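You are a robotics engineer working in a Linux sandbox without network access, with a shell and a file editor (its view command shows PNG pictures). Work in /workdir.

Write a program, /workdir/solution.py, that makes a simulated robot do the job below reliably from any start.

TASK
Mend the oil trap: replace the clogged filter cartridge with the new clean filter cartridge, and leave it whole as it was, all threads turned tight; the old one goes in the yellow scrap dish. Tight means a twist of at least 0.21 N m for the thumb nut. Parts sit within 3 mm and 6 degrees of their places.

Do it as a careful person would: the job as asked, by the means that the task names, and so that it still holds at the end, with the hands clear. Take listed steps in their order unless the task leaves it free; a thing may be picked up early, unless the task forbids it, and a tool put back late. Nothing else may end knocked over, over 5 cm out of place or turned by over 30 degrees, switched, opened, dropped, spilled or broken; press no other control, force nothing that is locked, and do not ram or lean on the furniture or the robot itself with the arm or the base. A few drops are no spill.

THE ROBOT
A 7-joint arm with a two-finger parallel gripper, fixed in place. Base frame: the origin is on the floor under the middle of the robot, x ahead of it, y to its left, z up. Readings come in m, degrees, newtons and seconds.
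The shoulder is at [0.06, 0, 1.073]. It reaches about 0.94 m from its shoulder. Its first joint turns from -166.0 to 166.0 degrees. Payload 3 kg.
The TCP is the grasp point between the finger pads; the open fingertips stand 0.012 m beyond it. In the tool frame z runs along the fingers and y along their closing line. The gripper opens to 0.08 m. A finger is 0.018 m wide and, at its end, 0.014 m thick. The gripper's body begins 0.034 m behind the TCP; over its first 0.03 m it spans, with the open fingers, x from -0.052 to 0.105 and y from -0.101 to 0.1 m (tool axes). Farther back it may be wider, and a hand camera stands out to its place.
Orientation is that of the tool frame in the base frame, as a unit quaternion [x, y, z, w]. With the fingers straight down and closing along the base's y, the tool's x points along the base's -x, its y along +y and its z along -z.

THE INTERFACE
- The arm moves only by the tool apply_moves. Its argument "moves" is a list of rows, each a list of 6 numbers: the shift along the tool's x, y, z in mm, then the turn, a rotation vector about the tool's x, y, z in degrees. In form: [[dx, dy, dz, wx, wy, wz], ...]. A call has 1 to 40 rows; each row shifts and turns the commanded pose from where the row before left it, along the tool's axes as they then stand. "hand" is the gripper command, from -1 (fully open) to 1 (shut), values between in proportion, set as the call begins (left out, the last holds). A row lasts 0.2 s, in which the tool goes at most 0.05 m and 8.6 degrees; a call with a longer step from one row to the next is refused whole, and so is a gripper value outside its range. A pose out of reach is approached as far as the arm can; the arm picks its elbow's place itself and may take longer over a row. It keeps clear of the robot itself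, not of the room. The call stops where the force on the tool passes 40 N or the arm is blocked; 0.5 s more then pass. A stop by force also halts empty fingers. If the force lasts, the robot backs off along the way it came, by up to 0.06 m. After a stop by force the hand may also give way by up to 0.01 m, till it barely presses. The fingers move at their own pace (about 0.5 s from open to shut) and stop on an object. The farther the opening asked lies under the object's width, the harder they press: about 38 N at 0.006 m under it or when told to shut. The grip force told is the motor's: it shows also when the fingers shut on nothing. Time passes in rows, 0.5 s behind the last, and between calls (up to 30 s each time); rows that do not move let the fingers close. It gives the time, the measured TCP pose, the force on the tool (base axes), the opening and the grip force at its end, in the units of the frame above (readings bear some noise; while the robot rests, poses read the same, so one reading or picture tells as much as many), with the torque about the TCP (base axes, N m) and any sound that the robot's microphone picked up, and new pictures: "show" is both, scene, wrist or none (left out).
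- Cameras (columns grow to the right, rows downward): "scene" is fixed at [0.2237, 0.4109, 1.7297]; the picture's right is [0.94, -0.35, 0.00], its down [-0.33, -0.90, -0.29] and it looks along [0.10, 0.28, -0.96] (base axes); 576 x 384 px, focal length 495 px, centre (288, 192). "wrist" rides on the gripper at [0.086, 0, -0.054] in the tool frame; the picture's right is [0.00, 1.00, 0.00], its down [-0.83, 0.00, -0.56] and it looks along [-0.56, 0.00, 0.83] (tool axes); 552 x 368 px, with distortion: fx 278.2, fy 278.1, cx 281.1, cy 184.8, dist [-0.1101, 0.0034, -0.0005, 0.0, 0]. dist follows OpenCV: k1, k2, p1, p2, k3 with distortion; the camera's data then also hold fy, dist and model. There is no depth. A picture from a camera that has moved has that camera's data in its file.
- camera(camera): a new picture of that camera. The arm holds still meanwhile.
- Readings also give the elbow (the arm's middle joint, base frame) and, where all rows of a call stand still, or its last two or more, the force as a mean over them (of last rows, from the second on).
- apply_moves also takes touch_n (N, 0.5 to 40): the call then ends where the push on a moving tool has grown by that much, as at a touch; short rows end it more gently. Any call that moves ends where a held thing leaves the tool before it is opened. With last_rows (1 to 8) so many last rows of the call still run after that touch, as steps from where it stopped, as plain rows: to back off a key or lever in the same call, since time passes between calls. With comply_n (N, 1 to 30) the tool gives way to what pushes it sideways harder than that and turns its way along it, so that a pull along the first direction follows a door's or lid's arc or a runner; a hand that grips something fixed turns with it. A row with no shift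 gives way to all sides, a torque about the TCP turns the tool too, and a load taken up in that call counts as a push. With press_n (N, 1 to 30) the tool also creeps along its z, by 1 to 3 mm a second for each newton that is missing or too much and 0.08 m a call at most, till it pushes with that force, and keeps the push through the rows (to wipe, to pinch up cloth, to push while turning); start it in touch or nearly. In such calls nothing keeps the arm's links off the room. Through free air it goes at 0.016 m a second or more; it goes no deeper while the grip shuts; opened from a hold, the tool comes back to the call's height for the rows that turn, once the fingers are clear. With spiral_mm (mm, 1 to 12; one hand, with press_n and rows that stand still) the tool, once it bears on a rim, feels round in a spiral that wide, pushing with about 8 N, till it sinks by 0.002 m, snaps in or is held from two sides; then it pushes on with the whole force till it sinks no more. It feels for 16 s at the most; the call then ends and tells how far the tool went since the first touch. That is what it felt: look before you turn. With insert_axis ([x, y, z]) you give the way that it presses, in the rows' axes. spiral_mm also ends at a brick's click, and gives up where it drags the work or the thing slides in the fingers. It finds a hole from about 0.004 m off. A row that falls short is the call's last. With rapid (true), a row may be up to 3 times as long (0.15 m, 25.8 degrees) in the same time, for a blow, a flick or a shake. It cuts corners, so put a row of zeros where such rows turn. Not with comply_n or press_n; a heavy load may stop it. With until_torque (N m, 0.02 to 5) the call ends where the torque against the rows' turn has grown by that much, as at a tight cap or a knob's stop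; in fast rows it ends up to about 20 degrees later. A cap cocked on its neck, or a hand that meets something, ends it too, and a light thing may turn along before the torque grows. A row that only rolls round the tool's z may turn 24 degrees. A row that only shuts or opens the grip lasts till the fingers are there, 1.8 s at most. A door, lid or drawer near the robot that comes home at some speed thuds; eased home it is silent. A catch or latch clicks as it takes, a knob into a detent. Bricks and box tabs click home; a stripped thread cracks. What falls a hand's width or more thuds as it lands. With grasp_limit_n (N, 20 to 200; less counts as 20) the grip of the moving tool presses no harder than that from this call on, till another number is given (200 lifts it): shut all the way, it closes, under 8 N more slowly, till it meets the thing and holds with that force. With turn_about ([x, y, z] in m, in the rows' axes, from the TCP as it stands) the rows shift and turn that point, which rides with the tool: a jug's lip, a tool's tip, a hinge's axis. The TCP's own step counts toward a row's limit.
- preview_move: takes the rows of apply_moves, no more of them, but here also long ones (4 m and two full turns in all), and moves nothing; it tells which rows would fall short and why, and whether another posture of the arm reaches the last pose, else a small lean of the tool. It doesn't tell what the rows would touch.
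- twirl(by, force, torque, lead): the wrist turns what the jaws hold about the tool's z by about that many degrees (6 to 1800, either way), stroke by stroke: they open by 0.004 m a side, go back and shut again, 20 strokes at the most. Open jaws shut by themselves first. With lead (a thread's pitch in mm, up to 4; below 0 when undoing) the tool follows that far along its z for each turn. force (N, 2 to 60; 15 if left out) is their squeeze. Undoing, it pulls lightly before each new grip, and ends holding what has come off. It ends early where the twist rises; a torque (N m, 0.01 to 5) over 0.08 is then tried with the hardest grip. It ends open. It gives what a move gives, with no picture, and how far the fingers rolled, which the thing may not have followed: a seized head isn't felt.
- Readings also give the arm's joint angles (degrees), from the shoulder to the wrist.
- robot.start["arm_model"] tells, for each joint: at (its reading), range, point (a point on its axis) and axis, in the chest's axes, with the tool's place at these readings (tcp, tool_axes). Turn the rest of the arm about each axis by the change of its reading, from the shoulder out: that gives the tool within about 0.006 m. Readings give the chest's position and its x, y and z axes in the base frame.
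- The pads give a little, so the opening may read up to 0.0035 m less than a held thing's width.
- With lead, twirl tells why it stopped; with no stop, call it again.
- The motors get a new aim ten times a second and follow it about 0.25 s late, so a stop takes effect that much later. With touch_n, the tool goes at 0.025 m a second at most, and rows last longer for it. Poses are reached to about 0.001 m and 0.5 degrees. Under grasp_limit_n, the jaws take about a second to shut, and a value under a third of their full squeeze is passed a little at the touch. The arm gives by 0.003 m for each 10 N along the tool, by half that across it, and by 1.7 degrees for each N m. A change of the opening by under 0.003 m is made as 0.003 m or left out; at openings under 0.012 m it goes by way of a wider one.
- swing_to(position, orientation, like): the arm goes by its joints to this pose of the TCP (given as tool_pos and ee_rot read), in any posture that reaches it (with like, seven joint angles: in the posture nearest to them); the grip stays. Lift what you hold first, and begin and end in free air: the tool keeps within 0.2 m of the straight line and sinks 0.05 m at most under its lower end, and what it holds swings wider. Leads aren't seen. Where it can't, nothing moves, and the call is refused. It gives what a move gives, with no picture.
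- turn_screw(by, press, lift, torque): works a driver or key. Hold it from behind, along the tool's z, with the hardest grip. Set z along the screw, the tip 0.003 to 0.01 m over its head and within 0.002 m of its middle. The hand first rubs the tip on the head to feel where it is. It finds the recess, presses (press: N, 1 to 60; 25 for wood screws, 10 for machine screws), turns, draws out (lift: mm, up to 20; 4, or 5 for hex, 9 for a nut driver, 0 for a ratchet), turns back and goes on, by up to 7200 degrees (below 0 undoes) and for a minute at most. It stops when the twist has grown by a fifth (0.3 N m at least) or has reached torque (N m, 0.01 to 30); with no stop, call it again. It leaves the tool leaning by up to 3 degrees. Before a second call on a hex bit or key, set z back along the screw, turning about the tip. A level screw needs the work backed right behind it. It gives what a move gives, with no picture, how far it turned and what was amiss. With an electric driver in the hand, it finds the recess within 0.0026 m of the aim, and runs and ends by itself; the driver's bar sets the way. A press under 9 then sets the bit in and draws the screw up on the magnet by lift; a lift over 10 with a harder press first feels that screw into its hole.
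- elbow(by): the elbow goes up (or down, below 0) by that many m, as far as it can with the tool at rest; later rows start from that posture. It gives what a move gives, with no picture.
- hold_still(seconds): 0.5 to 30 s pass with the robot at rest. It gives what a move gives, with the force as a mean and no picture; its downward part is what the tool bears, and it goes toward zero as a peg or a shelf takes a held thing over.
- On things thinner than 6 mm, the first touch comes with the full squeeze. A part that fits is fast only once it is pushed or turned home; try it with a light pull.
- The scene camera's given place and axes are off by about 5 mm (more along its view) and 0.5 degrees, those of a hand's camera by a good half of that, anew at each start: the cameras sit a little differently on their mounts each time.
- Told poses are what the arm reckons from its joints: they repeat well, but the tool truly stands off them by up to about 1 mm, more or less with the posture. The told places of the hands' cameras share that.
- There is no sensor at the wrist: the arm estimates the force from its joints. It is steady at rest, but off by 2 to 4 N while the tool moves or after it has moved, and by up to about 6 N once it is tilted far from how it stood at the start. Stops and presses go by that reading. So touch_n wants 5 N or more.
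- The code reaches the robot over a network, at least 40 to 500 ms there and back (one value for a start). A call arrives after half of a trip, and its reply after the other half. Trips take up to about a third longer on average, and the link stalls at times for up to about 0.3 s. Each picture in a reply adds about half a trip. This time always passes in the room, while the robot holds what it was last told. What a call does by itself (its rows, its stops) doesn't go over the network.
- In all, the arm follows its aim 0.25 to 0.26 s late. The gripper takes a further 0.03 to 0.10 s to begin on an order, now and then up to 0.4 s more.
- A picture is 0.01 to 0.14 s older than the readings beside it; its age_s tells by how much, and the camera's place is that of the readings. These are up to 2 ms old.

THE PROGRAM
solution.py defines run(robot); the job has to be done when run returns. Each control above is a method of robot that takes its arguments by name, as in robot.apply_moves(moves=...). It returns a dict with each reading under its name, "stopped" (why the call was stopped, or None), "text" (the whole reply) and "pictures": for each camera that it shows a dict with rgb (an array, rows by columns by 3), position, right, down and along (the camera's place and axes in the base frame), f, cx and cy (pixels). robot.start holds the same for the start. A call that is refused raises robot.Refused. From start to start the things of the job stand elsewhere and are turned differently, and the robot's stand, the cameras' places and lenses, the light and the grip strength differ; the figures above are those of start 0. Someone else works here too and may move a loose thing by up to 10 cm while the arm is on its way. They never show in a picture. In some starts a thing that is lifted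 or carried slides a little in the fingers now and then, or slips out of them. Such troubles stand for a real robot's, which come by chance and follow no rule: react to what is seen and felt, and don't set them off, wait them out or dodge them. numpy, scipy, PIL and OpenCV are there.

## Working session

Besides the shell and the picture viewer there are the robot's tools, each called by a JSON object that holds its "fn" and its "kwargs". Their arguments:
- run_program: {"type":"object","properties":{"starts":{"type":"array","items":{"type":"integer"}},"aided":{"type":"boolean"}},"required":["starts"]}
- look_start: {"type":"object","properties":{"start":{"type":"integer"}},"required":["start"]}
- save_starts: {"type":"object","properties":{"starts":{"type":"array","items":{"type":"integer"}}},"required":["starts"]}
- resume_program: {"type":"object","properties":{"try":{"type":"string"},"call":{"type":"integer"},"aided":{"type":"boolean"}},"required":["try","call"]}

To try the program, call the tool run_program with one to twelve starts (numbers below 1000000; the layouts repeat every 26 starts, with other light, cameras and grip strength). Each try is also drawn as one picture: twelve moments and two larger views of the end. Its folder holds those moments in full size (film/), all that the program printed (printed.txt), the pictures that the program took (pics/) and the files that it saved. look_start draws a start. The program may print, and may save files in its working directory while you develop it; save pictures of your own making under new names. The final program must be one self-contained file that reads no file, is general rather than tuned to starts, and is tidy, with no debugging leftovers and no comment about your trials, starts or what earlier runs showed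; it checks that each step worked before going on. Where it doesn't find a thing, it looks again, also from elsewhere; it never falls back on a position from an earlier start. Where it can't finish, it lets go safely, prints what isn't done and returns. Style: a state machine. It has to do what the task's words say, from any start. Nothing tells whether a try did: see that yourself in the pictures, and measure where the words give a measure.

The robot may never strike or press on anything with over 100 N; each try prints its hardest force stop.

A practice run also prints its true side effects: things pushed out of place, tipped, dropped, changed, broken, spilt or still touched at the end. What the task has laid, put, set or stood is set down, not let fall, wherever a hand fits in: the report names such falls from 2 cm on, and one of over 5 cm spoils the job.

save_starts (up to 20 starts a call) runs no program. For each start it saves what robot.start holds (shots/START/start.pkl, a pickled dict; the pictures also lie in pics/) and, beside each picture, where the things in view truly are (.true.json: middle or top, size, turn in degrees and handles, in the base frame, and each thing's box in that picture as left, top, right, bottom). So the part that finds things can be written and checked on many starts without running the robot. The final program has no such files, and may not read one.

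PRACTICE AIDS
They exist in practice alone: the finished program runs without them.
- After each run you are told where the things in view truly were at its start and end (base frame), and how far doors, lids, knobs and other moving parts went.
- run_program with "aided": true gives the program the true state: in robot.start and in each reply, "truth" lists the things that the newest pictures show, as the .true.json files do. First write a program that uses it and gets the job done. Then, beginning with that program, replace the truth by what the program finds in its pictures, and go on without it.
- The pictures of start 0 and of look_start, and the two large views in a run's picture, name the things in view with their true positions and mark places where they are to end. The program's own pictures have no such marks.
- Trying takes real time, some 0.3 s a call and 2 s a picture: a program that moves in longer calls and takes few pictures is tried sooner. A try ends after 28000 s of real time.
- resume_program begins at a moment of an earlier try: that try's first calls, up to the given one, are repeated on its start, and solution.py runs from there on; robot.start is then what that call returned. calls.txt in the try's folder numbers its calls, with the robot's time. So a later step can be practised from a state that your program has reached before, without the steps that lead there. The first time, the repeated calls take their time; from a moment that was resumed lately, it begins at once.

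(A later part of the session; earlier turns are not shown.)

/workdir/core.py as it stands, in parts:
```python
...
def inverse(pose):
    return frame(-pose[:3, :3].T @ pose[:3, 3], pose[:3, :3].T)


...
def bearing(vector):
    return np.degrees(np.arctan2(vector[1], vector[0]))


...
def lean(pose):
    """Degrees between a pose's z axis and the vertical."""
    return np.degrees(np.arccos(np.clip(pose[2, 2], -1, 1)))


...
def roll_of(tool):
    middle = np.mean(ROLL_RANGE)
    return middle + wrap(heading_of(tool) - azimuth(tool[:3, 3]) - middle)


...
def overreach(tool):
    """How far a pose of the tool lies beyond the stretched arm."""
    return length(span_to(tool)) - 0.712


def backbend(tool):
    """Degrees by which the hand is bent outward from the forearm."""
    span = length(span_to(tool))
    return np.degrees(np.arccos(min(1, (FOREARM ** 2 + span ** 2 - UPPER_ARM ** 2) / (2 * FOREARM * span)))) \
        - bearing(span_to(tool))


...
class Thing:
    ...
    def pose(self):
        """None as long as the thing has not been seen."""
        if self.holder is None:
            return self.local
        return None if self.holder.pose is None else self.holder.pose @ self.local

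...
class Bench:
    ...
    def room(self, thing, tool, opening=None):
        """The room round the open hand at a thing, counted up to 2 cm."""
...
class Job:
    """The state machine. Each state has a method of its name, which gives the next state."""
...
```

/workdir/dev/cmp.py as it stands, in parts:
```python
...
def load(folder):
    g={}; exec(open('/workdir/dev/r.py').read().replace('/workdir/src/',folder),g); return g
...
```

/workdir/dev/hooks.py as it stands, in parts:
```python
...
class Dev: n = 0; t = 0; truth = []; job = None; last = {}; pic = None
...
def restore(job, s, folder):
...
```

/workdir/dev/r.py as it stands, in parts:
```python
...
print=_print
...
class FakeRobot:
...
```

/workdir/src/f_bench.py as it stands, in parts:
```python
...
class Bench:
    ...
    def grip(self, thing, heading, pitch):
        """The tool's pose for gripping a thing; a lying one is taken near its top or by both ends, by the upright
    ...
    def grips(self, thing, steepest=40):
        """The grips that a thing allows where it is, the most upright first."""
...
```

```bash
cd /workdir && for s in 400 401 402 403 404 405 406 407; do echo "== $s"; cat runs/068_start$s/printed.txt | cut -c1-220; done
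```

```text
== 400
DROPPED clogged cartridge over [-138.   38.  166.] -> [-177.  190.   11.] tilt 90
Trying to put the clogged cartridge in the scrap dish: let go.
Trying to put the clogged cartridge in the scrap dish: the hand cannot get at the clogged cartridge.
Trying to put the clogged cartridge in the scrap dish: the hand cannot get at the clogged cartridge.
Trying to put the clogged cartridge in the scrap dish: the hand cannot get at the clogged cartridge.
Trying to put the clogged cartridge in the scrap dish: the hand cannot get at the clogged cartridge.
Not done: put the clogged cartridge in the scrap dish; fit the clean cartridge; fit the bowl; fit the clamp bar; screw on the thumb nuts; tighten the thumb nuts; put the trap back; check the work.
calls 184 sim 401s real 555s cpu 54s
== 401
DROPPED clean cartridge over [208.  85. 166.] -> [197. 289.  11.] tilt 90
Trying to stand the clean cartridge within reach: let go.
Trying to stand the clean cartridge within reach: the clean cartridge does not come to stand.
Trying to stand the clean cartridge within reach: the clean cartridge does not come to stand.
Trying to stand the clean cartridge within reach: the clean cartridge does not come to stand.
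Trying to stand the clean cartridge within reach: the clean cartridge does not come to stand.
Not done: stand the clean cartridge within reach; bring the trap within reach; take off the thumb nuts; take off the clamp bar; take off the bowl; put the clogged cartridge in the scrap dish; fit the clean cartridge; fit
calls 208 sim 538s real 508s cpu 134s
== 402
DROPPED clamp bar over [-70. -43. 146.] -> [-70. -43.  40.] tilt 0
Trying to take off the clamp bar: let go.
DROPPED clogged cartridge over [-132.    6.  165.] -> [-111.  -37.   19.] tilt 90
Trying to put the clogged cartridge in the scrap dish: let go.
Trying to fit the clean cartridge: the arm did not get where it was sent (stopped in row 7: the held thing left the tool; the commanded pose is now the measured one).
DROPPED clean cartridge over [ 26. -42. 165.] -> [  1. -98.  19.] tilt 90
Trying to fit the clean cartridge: let go.
DROPPED clamp bar over [-172. -107.  147.] -> [-172. -108.    6.] tilt 0
Trying to fit the clamp bar: let go.
DROPPED first thumb nut over [-80. -13. 148.] -> [-89. -36.  11.] tilt 40 [ 56.  -0. 120.] tilt 0
Trying to screw on the thumb nuts: let go.
Trying to screw on the thumb nuts: the first thumb nut has not gone home, and is to be gripped afresh.
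Trying to screw on the thumb nuts: the first thumb nut has slipped out of the fingers.
Trying to screw on the thumb nuts: the hand cannot get at the first thumb nut.
Trying to screw on the thumb nuts: the hand cannot get at the first thumb nut.
Not done: screw on the thumb nuts; tighten the thumb nuts; put the trap back; check the work.
calls 529 sim 1140s real 1371s cpu 233s
== 403
DROPPED second thumb nut over [ -4. -12. 148.] ->
Trying to take off the thumb nuts: let go.
DROPPED clamp bar over [ 28. -69. 146.] -> [ 27. -64.   6.] tilt 0
Trying to take off the clamp bar: let go.
Trying to put the clogged cartridge in the scrap dish: the arm did not get where it was sent (stopped in row 3: the held thing left the tool; the commanded pose is now the measured one).
DROPPED clean cartridge over [154. -26. 165.] -> [154. -27.  25.] tilt 0
Trying to fit the clean cartridge: let go.
DROPPED bowl over [-117. -107.  173.] -> [-116. -107.   33.] tilt 0
Trying to fit the bowl: let go.
Trying to fit the bowl: the arm did not get where it was sent (stopped in row 6: the held thing left the tool; the commanded pose is now the measured one).
DROPPED clamp bar over [ 36. -95. 147.] -> [ 40. -80.   6.] tilt 0
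Trying to fit the clamp bar: let go.
Trying to screw on the thumb nuts: the hand cannot get at the second thumb nut.
Trying to screw on the thumb nuts: the hand cannot get at the second thumb nut.
Trying to screw on the thumb nuts: the hand cannot get at the second thumb nut.
Trying to screw on the thumb nuts: the hand cannot get at the second thumb nut.
Trying to screw on the thumb nuts: the hand cannot get at the second thumb nut.
Not done: screw on the thumb nuts; tighten the thumb nuts; put the trap back; check the work.
calls 543 sim 1299s real 1479s cpu 307s
== 404
DROPPED second thumb nut over [ 78. -26. 149.] -> [-249.  -89.    7.] tilt 0 [201.  22.   7.] tilt 180
Trying to take off the thumb nuts: let go.
DROPPED clogged cartridge over [-188.   88.  166.] -> [-191.  122.   29.] tilt 0
Trying to put the clogged cartridge in the scrap dish: let go.
DROPPED clean cartridge over [ 27. -10. 165.] -> [ 28. -12.  59.] tilt 0
Trying to fit the clean cartridge: let go.
DROPPED clamp bar over [ 11. -80. 147.] -> [  5. -79.   6.] tilt 0
Trying to fit the clamp bar: let go.
Trying to fit the clamp bar: the clamp bar cannot be brought to its place as it is held.
Trying to fit the clamp bar: the clamp bar cannot be brought to its place as it is held.
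Trying to fit the clamp bar: the clamp bar cannot be brought to its place as it is held.
Trying to fit the clamp bar: the clamp bar cannot be brought to its place as it is held.
Not done: fit the clamp bar; screw on the thumb nuts; tighten the thumb nuts; put the trap back; check the work.
calls 329 sim 729s real 928s cpu 157s
== 405
DROPPED first thumb nut over [-42.  -8. 149.] -> [-40.  -6. 115.] tilt 19 [ 56.  -0. 112.] tilt 0
Trying to take off the thumb nuts: let go.
DROPPED clamp bar over [ -0.  -1. 146.] -> [ 1. -0. 99.] tilt 0
Trying to take off the clamp bar: let go.
Trying to take off the bowl: the hand cannot get at the bowl.
Trying to take off the bowl: the hand cannot get at the bowl.
Trying to take off the bowl: the hand cannot get at the bowl.
Trying to take off the bowl: the hand cannot get at the bowl.
Trying to take off the bowl: the hand cannot get at the bowl.
Not done: take off the bowl; put the clogged cartridge in the scrap dish; fit the clean cartridge; fit the bowl; fit the clamp bar; screw on the thumb nuts; tighten the thumb nuts; put the trap back; check the work.
calls 172 sim 362s real 564s cpu 68s
== 406
DROPPED first thumb nut over [125. -60. 148.] -> [126. -61.   7.] tilt 0 [ 56.  -3. 112.] tilt 0
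Trying to take off the thumb nuts: let go.
DROPPED clamp bar over [ -0.   1. 146.] -> [ 0. -1. 99.] tilt 0
Trying to take off the clamp bar: let go.
DROPPED bowl over [ -1.  59. 173.] -> [ 11. 218.  28.] tilt 88
Trying to take off the bowl: let go.
DROPPED clean cartridge over [ 24.   4. 165.] -> [32. 14. 59.] tilt 0
Trying to fit the clean cartridge: let go.
Trying to fit the bowl: the hand cannot get at the bowl.
Trying to fit the bowl: the hand cannot get at the bowl.
Trying to fit the bowl: the hand cannot get at the bowl.
Trying to fit the bowl: the hand cannot get at the bowl.
Trying to fit the bowl: the hand cannot get at the bowl.
Not done: fit the bowl; fit the clamp bar; screw on the thumb nuts; tighten the thumb nuts; put the trap back; check the work.
calls 382 sim 743s real 887s cpu 104s
== 407
Trying to take off the thumb nuts: the first thumb nut has slipped out of the fingers.
DROPPED second thumb nut over [  9. -50. 149.] -> [ 119. -166.    7.] tilt 0 [-201. -704. -675.] tilt 180
Trying to take off the thumb nuts: let go.
DROPPED clean cartridge over [ 251. -133.  166.] -> [ 227. -171.   19.] tilt 90
Trying to fit the clean cartridge: let go.
DROPPED clamp bar over [-83. -79. 146.] -> [-94. -85.   6.] tilt 180
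Trying to fit the clamp bar: let go.
Trying to screw on the thumb nuts: the hand cannot get at the first thumb nut.
Trying to screw on the thumb nuts: the hand cannot get at the first thumb nut.
Trying to screw on the thumb nuts: the hand cannot get at the first thumb nut.
Trying to screw on the thumb nuts: the hand cannot get at the first thumb nut.
Trying to screw on the thumb nuts: the hand cannot get at the first thumb nut.
Not done: screw on the thumb nuts; tighten the thumb nuts; put the trap back; check the work.
calls 393 sim 904s real 1241s cpu 147s
```

```bash
cd /workdir && grep -n "DROPPED\|=====\|PRINT" runs/068_start404/log.txt | cut -c1-200; ls runs/068_start404 | grep st_
```

```text
1:[0 0] ===== SURVEY
6:[2 1] ===== CALIBRATE
17:[11 29] ===== READY_CARTRIDGE
18:[11 29] ===== BRING_TRAP_NEAR
32:[22 46] ===== UNDO_NUTS
134:[130 245] PRINT DROPPED second thumb nut over [ 78. -26. 149.] -> [-249.  -89.    7.] tilt 0 [201.  22.   7.] tilt 180
137:[131 247] PRINT Trying to take off the thumb nuts: let go.
138:[131 247] ===== RECOVER
149:[140 269] ===== UNDO_NUTS
150:[140 269] ===== LIFT_BAR
168:[154 305] ===== LIFT_BOWL
186:[168 332] ===== SCRAP_CLOGGED
202:[182 354] PRINT DROPPED clogged cartridge over [-188.   88.  166.] -> [-191.  122.   29.] tilt 0
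205:[183 355] PRINT Trying to put the clogged cartridge in the scrap dish: let go.
206:[183 355] ===== RECOVER
216:[192 385] ===== SCRAP_CLOGGED
234:[206 412] ===== FIT_CLEAN
249:[220 434] PRINT DROPPED clean cartridge over [ 27. -10. 165.] -> [ 28. -12.  59.] tilt 0
252:[221 436] PRINT Trying to fit the clean cartridge: let go.
253:[221 436] ===== RECOVER
264:[231 462] ===== FIT_CLEAN
288:[249 497] ===== FIT_BOWL
311:[265 526] ===== FIT_BAR
327:[280 547] PRINT DROPPED clamp bar over [ 11. -80. 147.] -> [  5. -79.   6.] tilt 0
330:[281 548] PRINT Trying to fit the clamp bar: let go.
331:[281 548] ===== RECOVER
341:[290 586] ===== FIT_BAR
377:[321 662] PRINT Trying to fit the clamp bar: the clamp bar cannot be brought to its place as it is held.
378:[321 662] ===== RECOVER
380:[322 668] ===== FIT_BAR
381:[322 668] PRINT Trying to fit the clamp bar: the clamp bar cannot be brought to its place as it is held.
382:[322 668] ===== RECOVER
384:[323 677] ===== FIT_BAR
385:[323 677] PRINT Trying to fit the clamp bar: the clamp bar cannot be brought to its place as it is held.
386:[323 677] ===== RECOVER
388:[324 685] ===== FIT_BAR
389:[324 685] PRINT Trying to fit the clamp bar: the clamp bar cannot be brought to its place as it is held.
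390:[324 685] ===== GIVE_UP
396:[329 729] PRINT Not done: fit the clamp bar; screw on the thumb nuts; tighten the thumb nuts; put the trap back; check the work.
397:[329 729] PRINT calls 329 sim 729s real 928s cpu 157s
st_000_SURVEY.pkl
st_002_CALIBRATE.pkl
st_011_BRING_TRAP_NEAR.pkl
st_011_READY_CARTRIDGE.pkl
st_022_UNDO_NUTS.pkl
st_131_RECOVER.pkl
st_140_LIFT_BAR.pkl
st_140_UNDO_NUTS.pkl
st_154_LIFT_BOWL.pkl
st_168_SCRAP_CLOGGED.pkl
st_183_RECOVER.pkl
st_192_SCRAP_CLOGGED.pkl
st_206_FIT_CLEAN.pkl
st_221_RECOVER.pkl
st_231_FIT_CLEAN.pkl
st_249_FIT_BOWL.pkl
st_265_FIT_BAR.pkl
st_281_RECOVER.pkl
st_290_FIT_BAR.pkl
st_321_RECOVER.pkl
st_322_FIT_BAR.pkl
st_322_RECOVER.pkl
st_323_FIT_BAR.pkl
st_323_RECOVER.pkl
st_324_FIT_BAR.pkl
st_324_GIVE_UP.pkl
```

```bash
cd /workdir && dev/lg 068_start404 278 330 all
```

```text
[278 544] !! TRUE clamp bar in hand [-16.6 -43. 133.1 -19. ] [0.297, 0.643, 0.734] 0 -1.0
[278 544] . apply 1 [0. 0. 0. 0. 0. 0.] {'hand': -1} -> [302.5 645.7 883. ] F [1.9, -0.3, 1.5] w 0.08
[279 547] . hold_ 0 {'seconds': 2} -> [302.5 645.7 883. ] F [1.8, -0.3, 1.5] w 0.08
[280 547] PRINT DROPPED clamp bar over [ 11. -80. 147.] -> [ 5. -79. 6.] tilt 0
[281 548] !! TRUE clamp bar in hand [ -4.9 3.7 140.6 -0.1] [0.297, 0.643, 0.734] 0 -1.0
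[281 548] . apply 3 [ 0. 0. 0. 18.5 -4.4 0. ] {} -> [302.4 645.1 883.4] F [0.5, -1.0, 0.9] w 0.08
[281 548] PRINT Trying to fit the clamp bar: let go.
[281 548] ===== RECOVER
[282 549] !! TRUE clamp bar at rest [-5.9 -2. 0. -0. ] [0.297, 0.643, 0.734] 0 -1.0
[282 549] . apply 1 [0. 0. 0. 0. 0. 0.] {'hand': 0.0, gl: 200} -> [302.3 645.2 883.4] F [0.4, -1.3, 0.5] w 0.04
[283 550] . apply 1 [0. 0. 0. 0. 0. 0.] {} -> [302.3 645.2 883.3] F [0.4, -1.2, 0.6] w 0.04
[284 553] . apply 12 [ 49.5 62.5 -126.7 0.1 0.2 95.8] {} -> [ 270.6 561.1 1009.2] F [2.9, 0.5, 2.0] w 0.04
[286 556] . apply 14 [ -8.4 -125.8 -0.4 -0.1 0.1 -110. ] {} -> [ 393.1 644.4 1010.2] F [2.7, -1.2, 2.3] w 0.04
[288 562] . apply 24 [ -7.5 107.5 0. -0.3 -0.4 190.2] {} -> [ 214.7 662.3 1009.9] F [0.3, -0.1, 0.3] w 0.04
[289 562] spot_tumbled clamp bar 0.95 [0.92, 0.94, 0.91, 0.96] err [-1.3 -0. 0. ] dyaw 0.6 round [0.3029, 0.645, 0.734] 0.16
[289 562] seek clamp bar err [-1.3 -0. 0. ] dyaw 0.6
[290 586] . apply 2 [0. 0. 0. 0. 0. 0.] {'touch_n': 22} -> [ 214.7 662.2 1009.8] F [0.1, -0.1, 1.5] w 0.04
[290 586] ===== FIT_BAR
[291 591] . apply 1 [0. 0. 0. 0. 0. 0.] {'hand': -1, gl: 200} -> [ 214.7 662.2 1009.8] F [0.2, -0.1, 1.3] w 0.08
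[292 595] . apply 16 [ 2.9 -44.7 129.8 0.1 0.4 -125.8] {} -> [251.9 622.5 880.5] F [2.2, -0.9, 2.2] w 0.08
[293 595] spot clamp bar 0.99 [0.99] err [-1. 0.2 0. ] dyaw 0.5
[294 596] . apply 1 [-0.2 -1.1 -0. 0.1 -0.2 0.1] {} -> [253.4 622.8 880.3] F [1.2, -0.5, 0.9] w 0.08
[295 602] . apply 26 [ -0.2 -0.2 120.3 0.1 0.1 0. ] {'touch_n': 11} -> [253.4 623.1 760.5] F [1.4, 1.7, 0.9] w 0.08
[296 604] . apply 8 [-0.2 -0.1 13.3 0. 0. 0. ] {'touch_n': 7} -> [253.4 623. 752.3] F [2.7, -0.9, 1.9] w 0.08 ["stopped in row 8: the force on the tool changed by as much as was asked; the commanded p
[297 606] !! TRUE clamp bar at rest [ 17. -16.2 -0. -0. ] [0.313, 0.627, 0.734] 0 1.0
[297 606] . apply 9 [ 31.9 -11.7 0.1 0. 0. -0. ] {'press_n': 7, 'insert_axis': [-0.0, -0.0, 1.0]} -> [276.9 600.9 751.5] F [-2.2, 1.9, 5.2] w 0.0798
[298 612] !! TRUE clamp bar at rest [-6.7 8. 0. -0. ] [0.313, 0.627, 0.734] 0 1.0
[298 612] . apply 27 [ -0.5 -1.2 -129. -0. 0. 0. ] {'touch_n': 22} -> [277.1 599.3 877.7] F [1.1, 0.6, -0.5] w 0.08
[299 612] spot clamp bar 1.00 [0.21, 1.0] err [-0.6 0.2 0. ] dyaw -0.2
[300 615] . apply 1 [0. 0. 0. 0. 0. 0.] {'hand': 0.0, gl: 200} -> [277. 599.3 878. ] F [1.7, -0.4, -0.9] w 0.04
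[301 618] . apply 11 [ 49.1 -68.1 -13.4 -11.7 -19.9 -64.5] {} -> [362.8 626.8 881.2] F [1.8, -0.1, 0.0] w 0.04
[302 619] . apply 1 [-0.7 -1.1 -1. 0.2 0.5 -0.3] {} -> [361.9 628.4 882. ] F [2.1, 0.8, 0.2] w 0.04
[303 619] spot clamp bar 0.97 [0.97] err [-0.1 0.4 0. ] dyaw -0.3
[304 620] . apply 1 [ 0.7 0.1 -0.2 0.1 -0.1 0.1] {} -> [362.9 627.9 882.1] F [2.0, 0.7, -0.1] w 0.04
[305 626] . apply 29 [ 46.9 -0.1 129.3 0.1 -0.1 0.1] {'touch_n': 11} -> [364.6 627.7 744.8] F [1.6, -0.7, 1.3] w 0.04
[307 630] . apply 1 [0. 0. 0. 0. 0. 0.] {'hand': 1.0, gl: 200} -> [364.6 627.6 744.9] F [2.3, -0.7, 1.5] w 0.0254
[307 630] clasp clamp bar w 0.0254 err [-0.1 -0.3 0. ] dyaw -0.3 tool-err [-0.1 0.3 0. ] local [-43. -0. 33.3]
[308 639] . apply 9 [ -50.9 44.9 -130.6 0.1 0.1 0.6] {} -> [360.9 583.2 885.2] F [2.8, -2.3, 0.3] w 0.0254
[309 639] see_held clamp bar None [0.64, 0.64, 0.64, 0.77, 0.77, 0.78] err [-0.3 0.2 0.7] tilt 0.1/0 dyaw 0.1 tool-err [-0.6 -0.2 -0.5] local [-42.7 -0.5 32.8]
[310 640] . apply 1 [-0.5 0.5 0.2 -0. -0.1 0. ] {} -> [360.9 583.2 884.9] F [1.9, -1.9, -0.4] w 0.0254
[311 647] . apply 36 [ 50.2 -0.2 140.8 0. -0. 0.1] {'touch_n': 7} -> [359.7 582.7 745. ] F [2.4, -0.7, 2.6] w 0.0254 ["stopped in row 34: the force on the tool changed by as much as was asked; the com
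[311 647] lower clamp bar above 0.5 err [0.5 0.7 0.5] tilt 0.1/0 dyaw 0.1 tool-err [ 0.3 -0.7 -0.6] local [-42.7 -0.5 32.8]
[312 648] . apply 1 [0. 0. 0. 0. 0. 0.] {'hand': 0.0, gl: 200} -> [359.7 582.7 744.9] F [2.4, -1.2, 2.1] w 0.0404
[313 650] . apply 7 [ -46.3 0.4 -129.4 0. 0. -0. ] {} -> [359.8 582.2 882.4] F [0.9, -0.3, 2.1] w 0.0404
[314 650] spot clamp bar 0.94 [0.94] err [-0. 0.5 0. ] dyaw 0.1
[314 650] let_go clamp bar err [-0. 0.5 0. ] dyaw 0.1
[315 652] . apply 1 [0. 0. 0. 0. 0. 0.] {'hand': 0.0, gl: 200} -> [359.8 582.2 882.3] F [0.9, -0.2, 2.1] w 0.0404
[316 653] . apply 3 [-49.6 -0.4 14.1 0.2 19.7 0.3] {} -> [307.5 583.3 880.3] F [1.9, -0.4, 1.6] w 0.0404
[317 653] spot clamp bar 1.03 [1.03] err [-0.3 0.5 0. ] dyaw 0.1
[318 654] . apply 1 [-0.1 0.4 -0. -0.1 -0. -0.1] {} -> [307.7 583.2 880.3] F [2.2, -0.3, 1.8] w 0.0404
[319 660] . apply 29 [ -0. 0.5 138.7 -0.1 -0. -0. ] {'touch_n': 11} -> [308. 582. 740.1] F [1.5, -0.4, 1.4] w 0.0404
[321 662] . apply 1 [0. 0. 0. 0. 0. 0.] {'hand': 1.0, gl: 200} -> [307.9 581.9 740.1] F [1.5, -0.9, 2.0] w 0.0251
[321 662] clasp clamp bar w 0.0251 err [ 0.1 -0.1 -0. ] dyaw 0.4 tool-err [0.1 0.1 0. ] local [ 0.2 0. 12.1]
[321 662] PRINT Trying to fit the clamp bar: the clamp bar cannot be brought to its place as it is held.
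[321 662] ===== RECOVER
[322 668] . apply 30 [ 0. -0.6 -140.1 0. -0. 0. ] {'touch_n': 22} -> [307.6 582.3 879.4] F [0.7, 0.5, 0.1] w 0.0251
[322 668] ===== FIT_BAR
[322 668] PRINT Trying to fit the clamp bar: the clamp bar cannot be brought to its place as it is held.
[322 668] ===== RECOVER
[323 677] . apply 2 [-0. -0. -0.8 0. 0. 0. ] {'touch_n': 22} -> [307.7 582.3 880.3] F [0.7, 1.0, 0.7] w 0.0251
[323 677] ===== FIT_BAR
[323 677] PRINT Trying to fit the clamp bar: the clamp bar cannot be brought to its place as it is held.
[323 677] ===== RECOVER
[324 685] . apply 2 [0. 0. 0. 0. 0. 0.] {'touch_n': 22} -> [307.7 582.3 880.2] F [0.9, 1.1, 0.6] w 0.0251
[324 685] ===== FIT_BAR
[324 685] PRINT Trying to fit the clamp bar: the clamp bar cannot be brought to its place as it is held.
[324 685] ===== GIVE_UP
[325 715] . apply 40 [ 0. 0.6 154.5 0. 0. -0. ] {'touch_n': 7} -> [307.8 582.2 740.1] F [2.5, -0.6, 1.3] w 0.0251 ["stopped in row 35: the force on the tool changed by as much as was asked; the comman
[326 716] . apply 1 [0. 0. 0. 0. 0. 0.] {'hand': 0.0, gl: 200} -> [307.8 582.2 740.1] F [2.8, -0.7, 0.9] w 0.04
[327 717] . apply 1 [0. 0. 0. 0. 0. 0.] {'hand': 0.0, gl: 200} -> [307.9 582.2 740.1] F [2.9, -0.6, 1.0] w 0.04
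[328 725] . apply 40 [ -0.4 -0.8 -196.5 -0. 0. 0. ] {'touch_n': 22} -> [307.5 582. 936. ] F [1.8, -0.7, 0.2] w 0.04
[329 729] . apply 16 [ -0.1 -0.3 -73.7 0. -0. 0. ] {'touch_n': 22} -> [ 307.7 581.9 1009.2] F [1.8, -1.5, -0.5] w 0.04
[329 729] PRINT Not done: fit the clamp bar; screw on the nuts; tighten the thumb nuts; put the trap back; check the work.
[329 729] PRINT calls 329 sim 729s real 928s cpu 157s
```

```bash
cd /workdir && ls runs/068_start404 | grep -v "^v_\|^st_"; ls runs/068_start404/film; ls runs | tail -40
```

```text
calls.txt
film
film.png
log.txt
mat.pkl
pics
printed.txt
raw.pk
solution.py
00_0s.png
01_41s.png
02_65s.png
03_107s.png
04_139s.png
05_197s.png
06_245s.png
07_329s.png
08_409s.png
09_543s.png
10_618s.png
11_729s.png
063_start366
063_start367
063_start368
063_start369
063_start370
063_start371
064_start372
064_start373
064_start374
064_start375
064_start376
064_start377
064_start378
064_start379
064_start380
064_start381
064_start382
064_start383
065_start384
065_start385
065_start386
065_start387
065_start388
065_start389
065_start390
065_start391
065_start392
065_start393
065_start394
065_start395
066_start387
067_start393
068_start400
068_start401
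068_start402
068_start403
068_start404
068_start405
068_start406
068_start407
```

```bash
cd /workdir && cat >> dev/r.py <<'E'
def st(run,name):
    d=f'/workdir/runs/{run}'; s=pickle.load(open(glob.glob(f'{d}/st_{name}*.pkl')[0],'rb')); J=Dev.job=Job(FakeRobot()); restore(J,s,d); Dev.truth=s['truth']; return J
E
cat > /tmp/t2.py <<'E'
exec(open('/workdir/dev/r.py').read())
J=st('068_start404','322_FIT'); b=J.bench
for t in b.things: print(t.name, t.pose[:3,3], bearing(t.pose[:3,0]).round(), lean(t.pose).round(), getattr(t.holder,'name',t.holder))
goal=b.trap.pose@b.bar.seat; tool=goal@inverse(b.bar.local)
print(roll_of(tool), overreach(tool), backbend(tool), b.room(b.bar,tool), roll_of(J.arm.pose))
J=st('068_start404','290_FIT'); b=J.bench
for t in b.things: print(t.name, t.pose[:3,3], bearing(t.pose[:3,0]).round(), lean(t.pose).round(), getattr(t.holder,'name',t.holder))
J=st('068_start404','265_FIT'); b=J.bench
for t in b.things: print(t.name, t.pose[:3,3], bearing(t.pose[:3,0]).round(), lean(t.pose).round(), getattr(t.holder,'name',t.holder))
E
python3 /tmp/t2.py
```

```text
scrap dish [0.07 0.78 0.73] 0.0 0.0 None
oil trap [0.28 0.72 0.73] 8.0 0.0 None
clean cartridge [0.28 0.72 0.76] 8.0 0.0 oil trap
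clogged cartridge [0.07 0.78 0.73] -1.0 0.0 None
bowl [0.28 0.72 0.76] 8.0 0.0 oil trap
clamp bar [0.31 0.58 0.87] -180.0 0.0 <__main__.Arm object at 0x7fc753ef1010>
first thumb nut [0.05 0.59 0.73] 0.0 0.0 None
second thumb nut [0.48 0.78 0.72] -61.0 44.0 None
-64.9976248341168 -0.04518969161321906 -67.29590749631728 1.07746456491295e-06 113.03547144531512
scrap dish [0.07 0.78 0.73] 0.0 0.0 None
oil trap [0.28 0.72 0.73] 8.0 0.0 None
clean cartridge [0.28 0.72 0.76] 8.0 0.0 oil trap
clogged cartridge [0.07 0.78 0.73] -1.0 0.0 None
bowl [0.28 0.72 0.76] 8.0 0.0 oil trap
clamp bar [0.3  0.64 0.73] 180.0 0.0 None
first thumb nut [0.05 0.59 0.73] 0.0 0.0 None
second thumb nut [0.48 0.78 0.72] -61.0 44.0 None
scrap dish [0.07 0.78 0.73] 0.0 0.0 None
oil trap [0.28 0.72 0.73] 8.0 0.0 None
clean cartridge [0.28 0.72 0.76] 8.0 0.0 oil trap
clogged cartridge [0.07 0.78 0.73] -1.0 0.0 None
bowl [0.28 0.72 0.76] 8.0 0.0 oil trap
clamp bar [0.32 0.59 0.73] -15.0 0.0 None
first thumb nut [0.05 0.59 0.73] 0.0 0.0 None
second thumb nut [0.48 0.78 0.72] -61.0 44.0 None
```

```bash
cd /workdir && cat > /tmp/t2.py <<'E'
exec(open('/workdir/dev/r.py').read())
J=st('068_start404','140_LIFT'); b=J.bench
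for g in islice(b.grips(b.bar),6): print(g[:3,3], lean(g), roll_of(g), b.room(b.bar,g))
g=b.grip(b.bar,bearing(b.bar.pose[:3,0]),0); print(b.room(b.bar,g), g[:3,3]-b.bar.pose[:3,3])
E
python3 /tmp/t2.py; dev/lg 068_start404 140 154 all; dev/lg 068_start404 265 277 all; diff /tmp/src_065/f_bench.py src/f_bench.py | head -150
```

```text
[0.28 0.72 0.83] 179.99999914622634 116.22049447291369 0.02
[0.28 0.72 0.83] 179.99999914622634 -63.779505527086314 0.02
[0.28 0.72 0.84] 170.00000000000014 116.22049447291369 0.02
[0.28 0.72 0.84] 169.99999999999986 116.22049447291369 0.02
[0.28 0.72 0.84] 169.99999999999986 -63.779505527086314 0.02
[0.28 0.72 0.84] 170.00000000000014 -63.779505527086314 0.02
0.02 [0.   0.   0.01]
[140 269] !! TRUE second nut at rest [ -2.4 -1.1 5.8 136. ] [0.476, 0.773, 0.735] 180 -107.0
[140 269] . apply 2 [0. 0. 0. 0. 0. 0.] {'touch_n': 22} -> [ 272.7 725.8 1010.5] F [1.3, 0.1, -1.9] w 0.042
[140 269] ===== UNDO_NUTS
[140 269] ===== LIFT_BAR
[141 271] . apply 1 [0. 0. 0. 0. 0. 0.] {'hand': 0.0, gl: 200} -> [ 272.7 725.8 1010.5] F [1.5, 0.0, -1.8] w 0.039
[142 276] . apply 26 [ 2.7 -4.6 130.6 0.1 -0.5 -202.6] {} -> [280.8 720.1 880.4] F [0.2, -1.4, 2.4] w 0.039
[143 276] spot oil trap 1.05 [1.05] err [-0.7 0.3 -0.5] dyaw 0.2
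[144 278] . apply 1 [-0.4 -0.5 0. -0.2 -0.1 1. ] {} -> [280.2 720.5 880.4] F [1.3, 0.2, 1.3] w 0.039
[145 280] . apply 11 [ 0.1 0.1 45.8 -0. 0.1 0. ] {'touch_n': 11} -> [280.5 720.2 834.1] F [2.4, 0.2, 2.0] w 0.039
[146 281] . apply 1 [0. 0. 0. 0. 0. 0.] {'hand': 1.0, gl: 200} -> [280.5 720.1 834.2] F [2.5, 0.1, 2.3] w 0.0251
[146 281] clasp clamp bar w 0.0251 err [-0.7 0.1 -0. ] dyaw 0.2 tool-err [-0.6 -0.2 0. ] local [-0.2 0. 13.2]
[147 284] . apply 8 [ 0. -0.1 -30. 0. 0. -0. ] {'touch_n': 13} -> [280.8 719.7 864.3] F [0.9, -0.4, -0.5] w 0.0251
[148 293] . apply 7 [ 39.4 126.1 -17.5 0.1 0.1 23.2] {} -> [319. 592.5 881.3] F [0.6, 0.7, 0.5] w 0.0251
[149 293] see_held clamp bar None [0.84, 0.84, 0.84] err [-0.8 -0.5 1.1] tilt 0.3/0 dyaw -0.1 tool-err [-0.7 0.6 -1.1] local [ 0.1 0. 12.2]
[150 295] . apply 1 [-0.2 -0.1 0. -0.1 0.1 -0.1] {} -> [318.6 593.2 881.2] F [1.1, -1.3, 0.2] w 0.0251
[151 302] . apply 36 [ -0.2 0.9 150. 0.1 -0.1 -0. ] {'touch_n': 7} -> [319.8 594.2 741.3] F [0.0, -2.6, 1.6] w 0.0251 ["stopped in row 34: the force on the tool changed by as much as was asked; the co
[151 302] lower clamp bar above 1.1 err [-1. 0.2 1.1] tilt 0.2/0 dyaw -0.1 tool-err [-1. 0. -1.1] local [ 0.1 0. 12.2]
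[152 303] . apply 1 [0. 0. 0. 0. 0. 0.] {'hand': 0.0, gl: 200} -> [319.5 593.3 741.5] F [0.1, -2.4, 1.7] w 0.04
[153 305] . apply 7 [ 0.4 -1.2 -139.2 0. -0. -0. ] {} -> [319. 593.6 880.7] F [1.7, -0.6, 0.8] w 0.04
[154 305] spot clamp bar 1.01 [1.01] err [-0.6 -0. 0. ] dyaw -0.1
[154 305] let_go clamp bar err [-0.6 -0. 0. ] dyaw -0.1
[154 305] ===== LIFT_BOWL
[265 526] spot oil trap 1.14 [1.14] err [-0.6 0.2 -0.5] dyaw 0.3
[265 526] see_seated bowl True [1.21] err [-0.6 0.2 0. ]
[265 526] let_go bowl err [-0.6 0.2 0. ]
[265 526] ===== FIT_BAR
[266 527] . apply 1 [0. 0. 0. 0. 0. 0.] {'hand': 0.0, gl: 200} -> [280.7 719.8 879.8] F [0.9, -1.4, 1.0] w 0.04
[267 528] . apply 4 [ 89. 96.6 -0. -0. -0. -16.8] {} -> [318.3 593.1 880.5] F [2.6, -1.9, 0.6] w 0.04
[268 529] . apply 1 [ 0.9 -1.1 0.5 -0.1 -0.2 0.2] {} -> [320.8 594.7 879.4] F [2.4, -1.8, 1.8] w 0.04
[269 529] spot clamp bar 1.01 [1.01] err [-0.5 -0. 0. ] dyaw 0.0
[270 530] . apply 1 [-0.5 0.5 -0. -0. -0.1 -0.1] {} -> [319.9 595.1 879.3] F [2.5, -1.6, 1.6] w 0.04
[271 537] . apply 29 [ -0.2 0.6 138. -0. -0.1 -0. ] {'touch_n': 11} -> [319.1 593.8 742.5] F [0.5, 0.0, 0.7] w 0.04
[273 538] . apply 1 [0. 0. 0. 0. 0. 0.] {'hand': 1.0, gl: 200} -> [319.3 593.7 742.8] F [1.8, 0.4, 0.1] w 0.0251
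[273 538] clasp clamp bar w 0.0251 err [-0.2 -0.4 -0. ] dyaw -0.1 tool-err [-0.1 0.5 0. ] local [ 0.5 0. 14.8]
[274 540] . apply 5 [ 0.3 -0. -141.2 0. 0. 0. ] {} -> [320. 594.1 883.3] F [3.1, -0.4, 1.5] w 0.0251
[275 541] . apply 2 [-29.3 -45.9 0.3 0. 0. 0. ] {} -> [304.8 646.8 883.4] F [0.5, -1.2, -0.1] w 0.0251
[276 541] . apply 1 [-1.2 1.3 0.3 0.3 0.2 -0.5] {} -> [302.6 645.3 882.9] F [1.4, -0.1, -0.2] w 0.0251
[277 543] . apply 3 [ 0. 0. 0. -18.5 4.4 0. ] {} -> [302.6 645.7 883. ] F [1.9, -0.1, 1.0] w 0.0251
8c8
< LYING = turn("y", 90)
---
> LYING = turn("y", 90) @ turn("z", 90)
9a10,11
> RIM_CLEARANCE = 0.0145  # a fallen thing may be gripped by its ends this much higher, as over the dish's rim
> PUSH_OPENING, PUSH_LIFT, PUSH_STROKE = 0.04, 0.008, 0.03  # with which a finger pushes the bar over
47c49,53
<         return lean(self.pose) > 45
---
>         return self.shape.lies(self.pose)
> 
>     @property
>     def askew(self):
>         return not close_by(self.pose, self.shape.levelled(self.pose), np.inf, 5)
52a59,63
>     @property
>     def tumbled(self):
>         """Whether it is looked for in all attitudes; glass shows too faintly for that."""
>         return self.fallen and not self.shape.glass
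> 
141a153,159
>     def bed(self, thing):
>         """Takes a thing that seems nearly level for level, and one that seems nearly on the floor for on it."""
>         if not thing.askew:
>             pose = thing.shape.levelled(thing.pose)
>             height = underside(thing.shape, pose) - self.floor(thing.middle, thing)
>             thing.put(raised(pose, -height * (abs(height) < 0.004)))
> 
165,166c183,184
<         hand with the fingertips higher than the board's peg."""
<         axes = tool_axes(heading, pitch)
---
>         hand with the fingertips higher than the board's peg. The hand tilts with a thing that is askew."""
>         shape, axes, level = thing.shape, tool_axes(heading, pitch), thing.shape.levelled(thing.pose)
168,172c186,191
<             above_axis = 0.0025 if abs(pitch) > 5 else max(0.0025, 0.0235 - thing.shape.span)
<             along = thing.shape.middle if thing.is_endwise(axes) else (thing.shape.height - 0.017) * UP
<             return frame(carry(thing.pose, along) - above_axis * axes[:, 2], axes)
<         height = max(thing.grip_height, 0.0135 + 0.009 * abs(np.sin(np.radians(pitch))))
<         return frame(thing.pose[:3, 3] + height * UP, axes)
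---
>             above_axis = 0.0025 if abs(pitch) > 5 and shape.round else max(0.0025, 0.0235 - shape.half_width)
>             along = shape.middle if thing.is_endwise(axes) else (shape.height - 0.017) * UP
>             point = carry(level, along) - above_axis * axes[:, 2]
>         else:
>             point = level[:3, 3] + max(thing.grip_height, 0.0135 + 0.009 * abs(np.sin(np.radians(pitch)))) * UP
>         return thing.pose @ inverse(level) @ frame(point, axes)
176,179c195,199
<         if thing.lying:
<             headings = bearing(thing.pose[:3, 2]) + np.arange(0, 360, 180 if thing.shape.glass else 90)
<         elif thing.shape.round:
<             headings = azimuth(thing.middle) + ROLLS
---
>         level, shifts = thing.shape.levelled(thing.pose), [np.zeros(3)]
>         if not thing.shape.round:
>             headings = bearing(level[:3, 0]) + np.array([0, 180])
>         elif thing.lying:
>             headings = bearing(level[:3, 2]) + np.arange(0, 360, 180 if thing.shape.glass else 90)
181,186c201,208
<             headings = bearing(thing.pose[:3, 0]) + np.array([0, 180])
<         offsets = BAR_OFFSETS if thing is self.bar and thing.holder is None else [0]
<         for pitch, offset in product(range(0, (10 if thing is self.trap else steepest) + 1, 10), offsets):
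<             tools = [frame(offset * thing.pose[:3, 0]) @ self.grip(thing, heading, way)
<                      for heading in headings for way in {pitch, -pitch}]
<             yield from (tool for tool in self.roomiest(thing, tools)
---
>             headings = azimuth(thing.middle) + ROLLS
>         if thing is self.bar and thing.holder is None:
>             shifts = np.outer(BAR_OFFSETS, thing.pose[:3, 0])
>         for pitch, shift in product(range(0, (10 if thing is self.trap else steepest) + 1, 10), shifts):
>             tools = [frame(shift) @ self.grip(thing, heading, way) for heading in headings for way in {pitch, -pitch}]
>             higher = [raised(tool, RIM_CLEARANCE) for tool in tools
>                       if thing.fallen and thing.is_endwise(tool) and thing.shape.half_width > RIM_CLEARANCE]
>             yield from (tool for tool in self.roomiest(thing, tools) or self.roomiest(thing, higher)
194c216,217
<                 top = thing.middle + thing.shape.span * UP
---
>                 top = thing.middle + offset * thing.pose[:3, 0] + thing.shape.half_width * UP
>             if thing.lying and thing.shape.round:
202c225,227
<         """The grip, if there is one, from which a quarter turn of the hand stands a lying thing up."""
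---
>         """The grip, if there is one, from which a quarter turn of the hand stands a lying, round thing up."""
>         if not (thing.lying and thing.shape.round):
>             return []
204a230,244
>     def push_over(self, thing):
>         """Where the stroke of the open hand begins and ends that tips the bar from its edge on to its underside, and
>         where the bar then lies; None where there is no room for that."""
>         if thing is not self.bar or thing.holder or not thing.lying or self.propped(thing):
>             return None
>         shape, way = thing.shape, -thing.pose[:3, 2]
>         place = upright(*thing.pose[:3, 3] + shape.half_width * (way - UP), bearing(thing.pose[:3, 0]))
>         if self.footing(shape, carry(place, shape.skin)[None])[0] > 0.02 \
>                 and all(gap(shape, place, *obstacle) > 0.012 for obstacle in self.obstacles(thing)):
>             for grip in self.grips(thing, 0):
>                 stroke = [frame(PUSH_LIFT * UP + share * PUSH_STROKE * way) @ grip for share in (0, 1)]
>                 if len(self.roomiest(thing, stroke, opening=PUSH_OPENING)) == 2:
>                     return *stroke, place
>         return None
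> 
209a250,253
>     def propped(self, thing):
>         """Whether a loose thing has come to rest on something else, or leaning against it."""
>         return thing.askew or underside(thing.shape, thing.pose) > self.floor(thing.middle) + DISH_FLOOR + 0.006
> 
212c256
<         return not thing.lying and next(self.grips(thing, 0), None) is not None
---
>         return not thing.lying and not self.propped(thing) and next(self.grips(thing, 0), None) is not None
229c273,274
<         """The room that the edges of the board, or of the mat, leave round each of a shape's outlines."""
---
>         """The room that the edges of the board, or of the mat, leave round each of a shape's outlines. On the mat,
>         it counts for less toward the table's edge."""
234c279
<         return np.where(on_mat, 0.025, np.minimum(0.05, 3 * depth.min(1)))
---
>         return np.where(on_mat, 0.021 + 0.1 * (MAT_MARGIN + depth.min(1)), np.minimum(0.05, 3 * depth.min(1)))
245c290
<             places = frame(UP * shape.span) @ places @ frame(-shape.middle)
---
>             places = frame(UP * shape.half_width) @ places @ frame(-shape.middle)
270c315,316
<                         and (not lying or self.standing_grips(thing)) and (not waiting or self.handy(self.clean))
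---
>                         and (not lying or self.standing_grips(thing) or self.push_over(thing)) \
>                         and (not waiting or self.handy(self.clean))
275c321
<         """Places for a cartridge on the dish's floor, from its middle toward the robot."""
---
>         """Places for a cartridge on the dish's floor: standing, from its middle toward the robot, or else lying."""
278c324,325
<         return [frame(foot) for foot in feet if self.inside(self.dish, foot) > 0.032]
---
>         lying = posed(feet[:1] + CLOGGED.half_width * UP, yawed(range(0, 360, 45), LYING)) @ frame(-CLOGGED.middle)
>         return [frame(foot) for foot in feet if self.inside(self.dish, foot) > 0.032] + [*lying]
315c362
<         if thing.lying:
---
>         if thing.lying and thing.shape.round:
```

```bash
cd /workdir && for f in $(grep -l "slipped\|left the tool" runs/0[3-6]*/printed.txt); do echo "== $f: $(grep -c . $f) $(tail -n 2 $f | grep -o 'mended\|Not done')"; grep "slipped\|left the tool" $f | cut -c1-70; done; ls -d runs/0[3-6]* | wc -l
```

```text
== runs/033_start18/printed.txt: 3 mended
Trying to fit the bowl: the arm did not get where it was sent (stopped
== runs/033_start31/printed.txt: 3 mended
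Trying to take off the thumb nuts: the second thumb nut has slipped ou
== runs/033_start39/printed.txt: 3 mended
Trying to fit the clamp bar: the arm did not get where it was sent (st
== runs/033_start45/printed.txt: 4 mended
Trying to take off the clamp bar: the arm did not get where it was sen
== runs/041_start24/printed.txt: 7 Not done
Trying to fit the clean cartridge: the arm did not get where it was se
== runs/041_start33/printed.txt: 7 Not done
Trying to fit the bowl: the arm did not get where it was sent (stopped
== runs/042_start33/printed.txt: 7 Not done
Trying to fit the bowl: the arm did not get where it was sent (stopped
== runs/048_start300/printed.txt: 4 mended
Trying to fit the clean cartridge: the arm did not get where it was se
Trying to fit the clamp bar: the arm did not get where it was sent (st
== runs/048_start307/printed.txt: 10 Not done
Trying to take off the thumb nuts: the arm did not get where it was se
== runs/049_start312/printed.txt: 10 
Trying to stand the clean cartridge within reach: the arm did not get 
== runs/049_start314/printed.txt: 11 Not done
Trying to put the clogged cartridge in the scrap dish: the arm did not
== runs/054_start331/printed.txt: 9 Not done
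Trying to take off the clamp bar: the arm did not get where it was sen
Trying to fit the bowl: the arm did not get where it was sent (stopped
== runs/061_start357/printed.txt: 3 mended
Trying to fit the clean cartridge: the arm did not get where it was se
== runs/063_start367/printed.txt: 3 mended
Trying to take off the clamp bar: the arm did not get where it was sen
== runs/063_start368/printed.txt: 7 Not done
Trying to stand the clean cartridge within reach: the arm did not get 
== runs/064_start383/printed.txt: 2 mended
Trying to stand the clean cartridge within reach: the arm did not get 
== runs/065_start387/printed.txt: 6 Not done
Trying to take off the clamp bar: the arm did not get where it was sen
== runs/065_start388/printed.txt: 2 mended
Trying to put the clogged cartridge in the scrap dish: the arm did not
== runs/065_start393/printed.txt: 6 Not done
Trying to fit the clamp bar: the arm did not get where it was sent (st
== runs/065_start395/printed.txt: 2 mended
Trying to screw on the thumb nuts: the arm did not get where it was se
== runs/068_start402/printed.txt: 17 Not done
Trying to fit the clean cartridge: the arm did not get where it was se
Trying to screw on the thumb nuts: the first thumb nut has slipped out
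== runs/068_start403/printed.txt: 19 Not done
Trying to put the clogged cartridge in the scrap dish: the arm did not
Trying to fit the bowl: the arm did not get where it was sent (stopped
== runs/068_start407/printed.txt: 14 Not done
Trying to take off the thumb nuts: the first thumb nut has slipped out
158
```

```bash
cd /workdir && dev/lg 068_start407 0 999 | grep -n "nut" | grep -v gauge | head -60
```

```text
23:[77 171] !! TRUE first nut in hand [ 0.6 0. 3.3 -0.2] [0.459, 0.545, 0.872] 0 -124.0
24:[78 171] see_held first nut None [1.33, 1.33] err [-0.2 -0.6 0.6] tilt 0.5/0 yaw -124.0 tool-err [ 0.1 -0.6 -0.6] local [-0.7 0.1 18.1]
25:[80 177] !! TRUE first nut in hand [ 1.7 0.4 50.5 -0.2] [0.459, 0.545, 0.735] 0 -124.0
26:[80 177] PRINT Trying to take off the nuts: the first thumb nut has slipped out of the fingers.
28:[88 193] spot_tumbled first nut 1.04 [1.01, 0.97, 1.05] err [-0.3 -0.6 0.5] yaw -124.0 round [0.4605, 0.5446, 0.7355] 0.16
29:[88 193] seek first nut err [-0.3 -0.6 0.5] yaw -124.0
36:[143 313] !! TRUE second nut in hand [-138.9 -102.4 125.1 -7.3] [0.459, 0.545, 0.735] 0 -124.0
37:[145 316] PRINT DROPPED second nut over [ 9. -50. 149.] -> [ 119. -166. 7.] tilt 0 [-201. -704. -675.] tilt 180
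38:[146 318] !! TRUE second nut in hand [-133.6 -84.3 141.5 -0.2] [0.459, 0.545, 0.735] 0 -124.0
39:[146 318] PRINT Trying to take off the nuts: let go.
41:[147 319] !! TRUE second nut at rest [ 116.6 -107. -0.5 0. ] [0.459, 0.545, 0.735] 0 -124.0
42:[154 332] spot_tumbled second nut 0.93 [0.22, 0.24, 0.35] err [-0.4 1. 3.3] tilt 33.8/0 yaw -124.0 round [0.3424, 0.652, 0.7355] 0.16
43:[154 332] seek second nut err [-0.4 1. 3.3] tilt 33.8/0 yaw -124.0
44:[155 342] !! TRUE second nut at rest [ 0.4 -1. -3.3 -33.8] [0.459, 0.545, 0.735] 0 -124.0
133:[313 693] spot second nut 0.00 [0.52, 0.03, 0.02] err [-0.4 1. 3.3] tilt 33.8/0 yaw -124.0
134:[319 709] spot_tumbled second nut 0.84 [0.0, 0.39, 0.13] err [ 0.9 -1.6 3.3] tilt 35.0/0 yaw -124.0 round [0.4586, 0.546, 0.7383] 0.16
135:[325 728] spot_tumbled second nut 0.82 [0.03, 0.22, 0.0] err [ 1.3 -2.2 3.1] tilt 38.3/0 yaw -124.0 round [0.4599, 0.5434, 0.7383] 0.06
136:[325 728] seek second nut err [ 1.3 -2.2 3.1] tilt 38.3/0 yaw -124.0
137:[326 735] !! TRUE second nut at rest [ -1.3 2.2 -3.1 -38.3] [0.459, 0.545, 0.735] 0 -124.0
138:[328 742] spot second nut 0.00 [0.56, 0.11, 0.07] err [ 1.3 -2.2 3.1] tilt 38.3/0 yaw -124.0
139:[334 757] spot_tumbled second nut 1.04 [0.0, 0.36, 0.44] err [ 1.2 -1.3 -0. ] tilt 17.9/0 yaw -124.0 round [0.4603, 0.5428, 0.7381] 0.16
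140:[334 757] seek second nut err [ 1.2 -1.3 -0. ] tilt 17.9/0 yaw -124.0
141:[335 765] !! TRUE second nut at rest [ -1.2 1.3 0. -17.9] [0.459, 0.545, 0.735] 0 -124.0
142:[337 770] spot second nut 0.96 [0.96] err [ 1.1 -1. -0.1] tilt 17.6/0 yaw -124.0
143:[341 781] clasp second nut w 0.0281 err [ 1.1 -0.7 -1.1] tilt 17.6/0 yaw -125.0 tool-err [1.1 0. 1.3] local [ 3.8 -0. 14.7]
144:[342 784] !! TRUE second nut in hand [-1.8 0.3 -1.2 17.8] [0.383, 0.706, 0.876] 18 -113.0
145:[343 784] see_held second nut None [0.42, 0.14, 0.09, 0.53, 0.53, 1.11] err [-1. 1. -0.4] tilt 18.3/18 yaw -113.0 tool-err [-1.2 -0.6 0.6] local [-1.5 -0.3 14.1]
147:[344 787] !! TRUE second nut in hand [ 1.5 0.2 -0.4 1.9] [0.386, 0.705, 0.876] 2 -114.0
148:[345 787] see_held second nut None [1.05, 1.06] err [-1. -0.5 -0.6] tilt 0.2/2 yaw -114.0 tool-err [-0.8 0.8 0.5] local [-1.2 -0.3 14.2]
150:[348 790] see_held second nut None [1.04, 1.05] err [-0.9 -0.4 -0.3] tilt 0.4/2 yaw -114.0 tool-err [-0.7 0.7 0.2] local [-0.8 0.1 14.3]
152:[350 794] lower second nut above -0.5 err [-0.3 0. -0.6] tilt 0.3/0 yaw -114.0 tool-err [-0.4 0.1 0.6] local [-0.8 0.1 14.3]
154:[353 797] see_seated second nut True [1.16] err [ 0.2 -0.6 -0.2] yaw -114.0
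155:[353 797] let_go second nut err [ 0.2 -0.6 -0.2] yaw -114.0
156:[356 801] spot first nut 0.00 [0.02, 0.0, 0.07] err [ 73.7 -161.6 -112.5] yaw -114.0
157:[359 808] !! TRUE first nut at rest [-73.7 161.6 112.5 0. ] [0.385, 0.706, 0.848] 0 -114.0
158:[362 814] spot_tumbled first nut 0.77 [0.06, 0.34, 0.4] err [-37.9 -48.1 -75.4] tilt 48.4/0 yaw -114.0 round [0.4587, 0.5444, 0.7355] 0.16
159:[368 833] spot_tumbled first nut 0.69 [0.23, 0.24, 0.16] err [-62.3 -41.2 -73.9] tilt 99.8/0 yaw -114.0 round [0.3471, 0.6579, 0.7726] 0.06
160:[375 853] spot_tumbled first nut 0.62 [0.31, 0.44, 0.14] err [-91.7 -27.7 -42.7] tilt 108.9/0 yaw -114.0 round [0.3484, 0.5452, 0.728] 0.16
161:[381 872] spot_tumbled first nut 0.00 [0.24, 0.0, 0.27] err [-91.7 -27.7 -42.7] tilt 108.9/0 yaw -114.0 round [0.2933, 0.6783, 0.8053] 0.06
162:[387 890] spot_tumbled first nut 0.86 [0.19, 0.19, 0.24] err [ -39.8 179.1 -118.9] tilt 65.2/0 yaw -114.0 round [0.3344, 0.7347, 0.728] 0.16
163:[387 890] seek first nut err [ -39.8 179.1 -118.9] tilt 65.2/0 yaw -114.0
164:[387 890] PRINT Trying to screw on the nuts: the hand cannot get at the first thumb nut.
167:[388 898] PRINT Trying to screw on the nuts: the hand cannot get at the first thumb nut.
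170:[389 900] PRINT Trying to screw on the nuts: the hand cannot get at the first thumb nut.
173:[390 901] PRINT Trying to screw on the nuts: the hand cannot get at the first thumb nut.
176:[391 902] PRINT Trying to screw on the nuts: the hand cannot get at the first thumb nut.
178:[393 904] PRINT Not done: screw on the nuts; tighten the thumb nuts; put the trap back; check the work.
```

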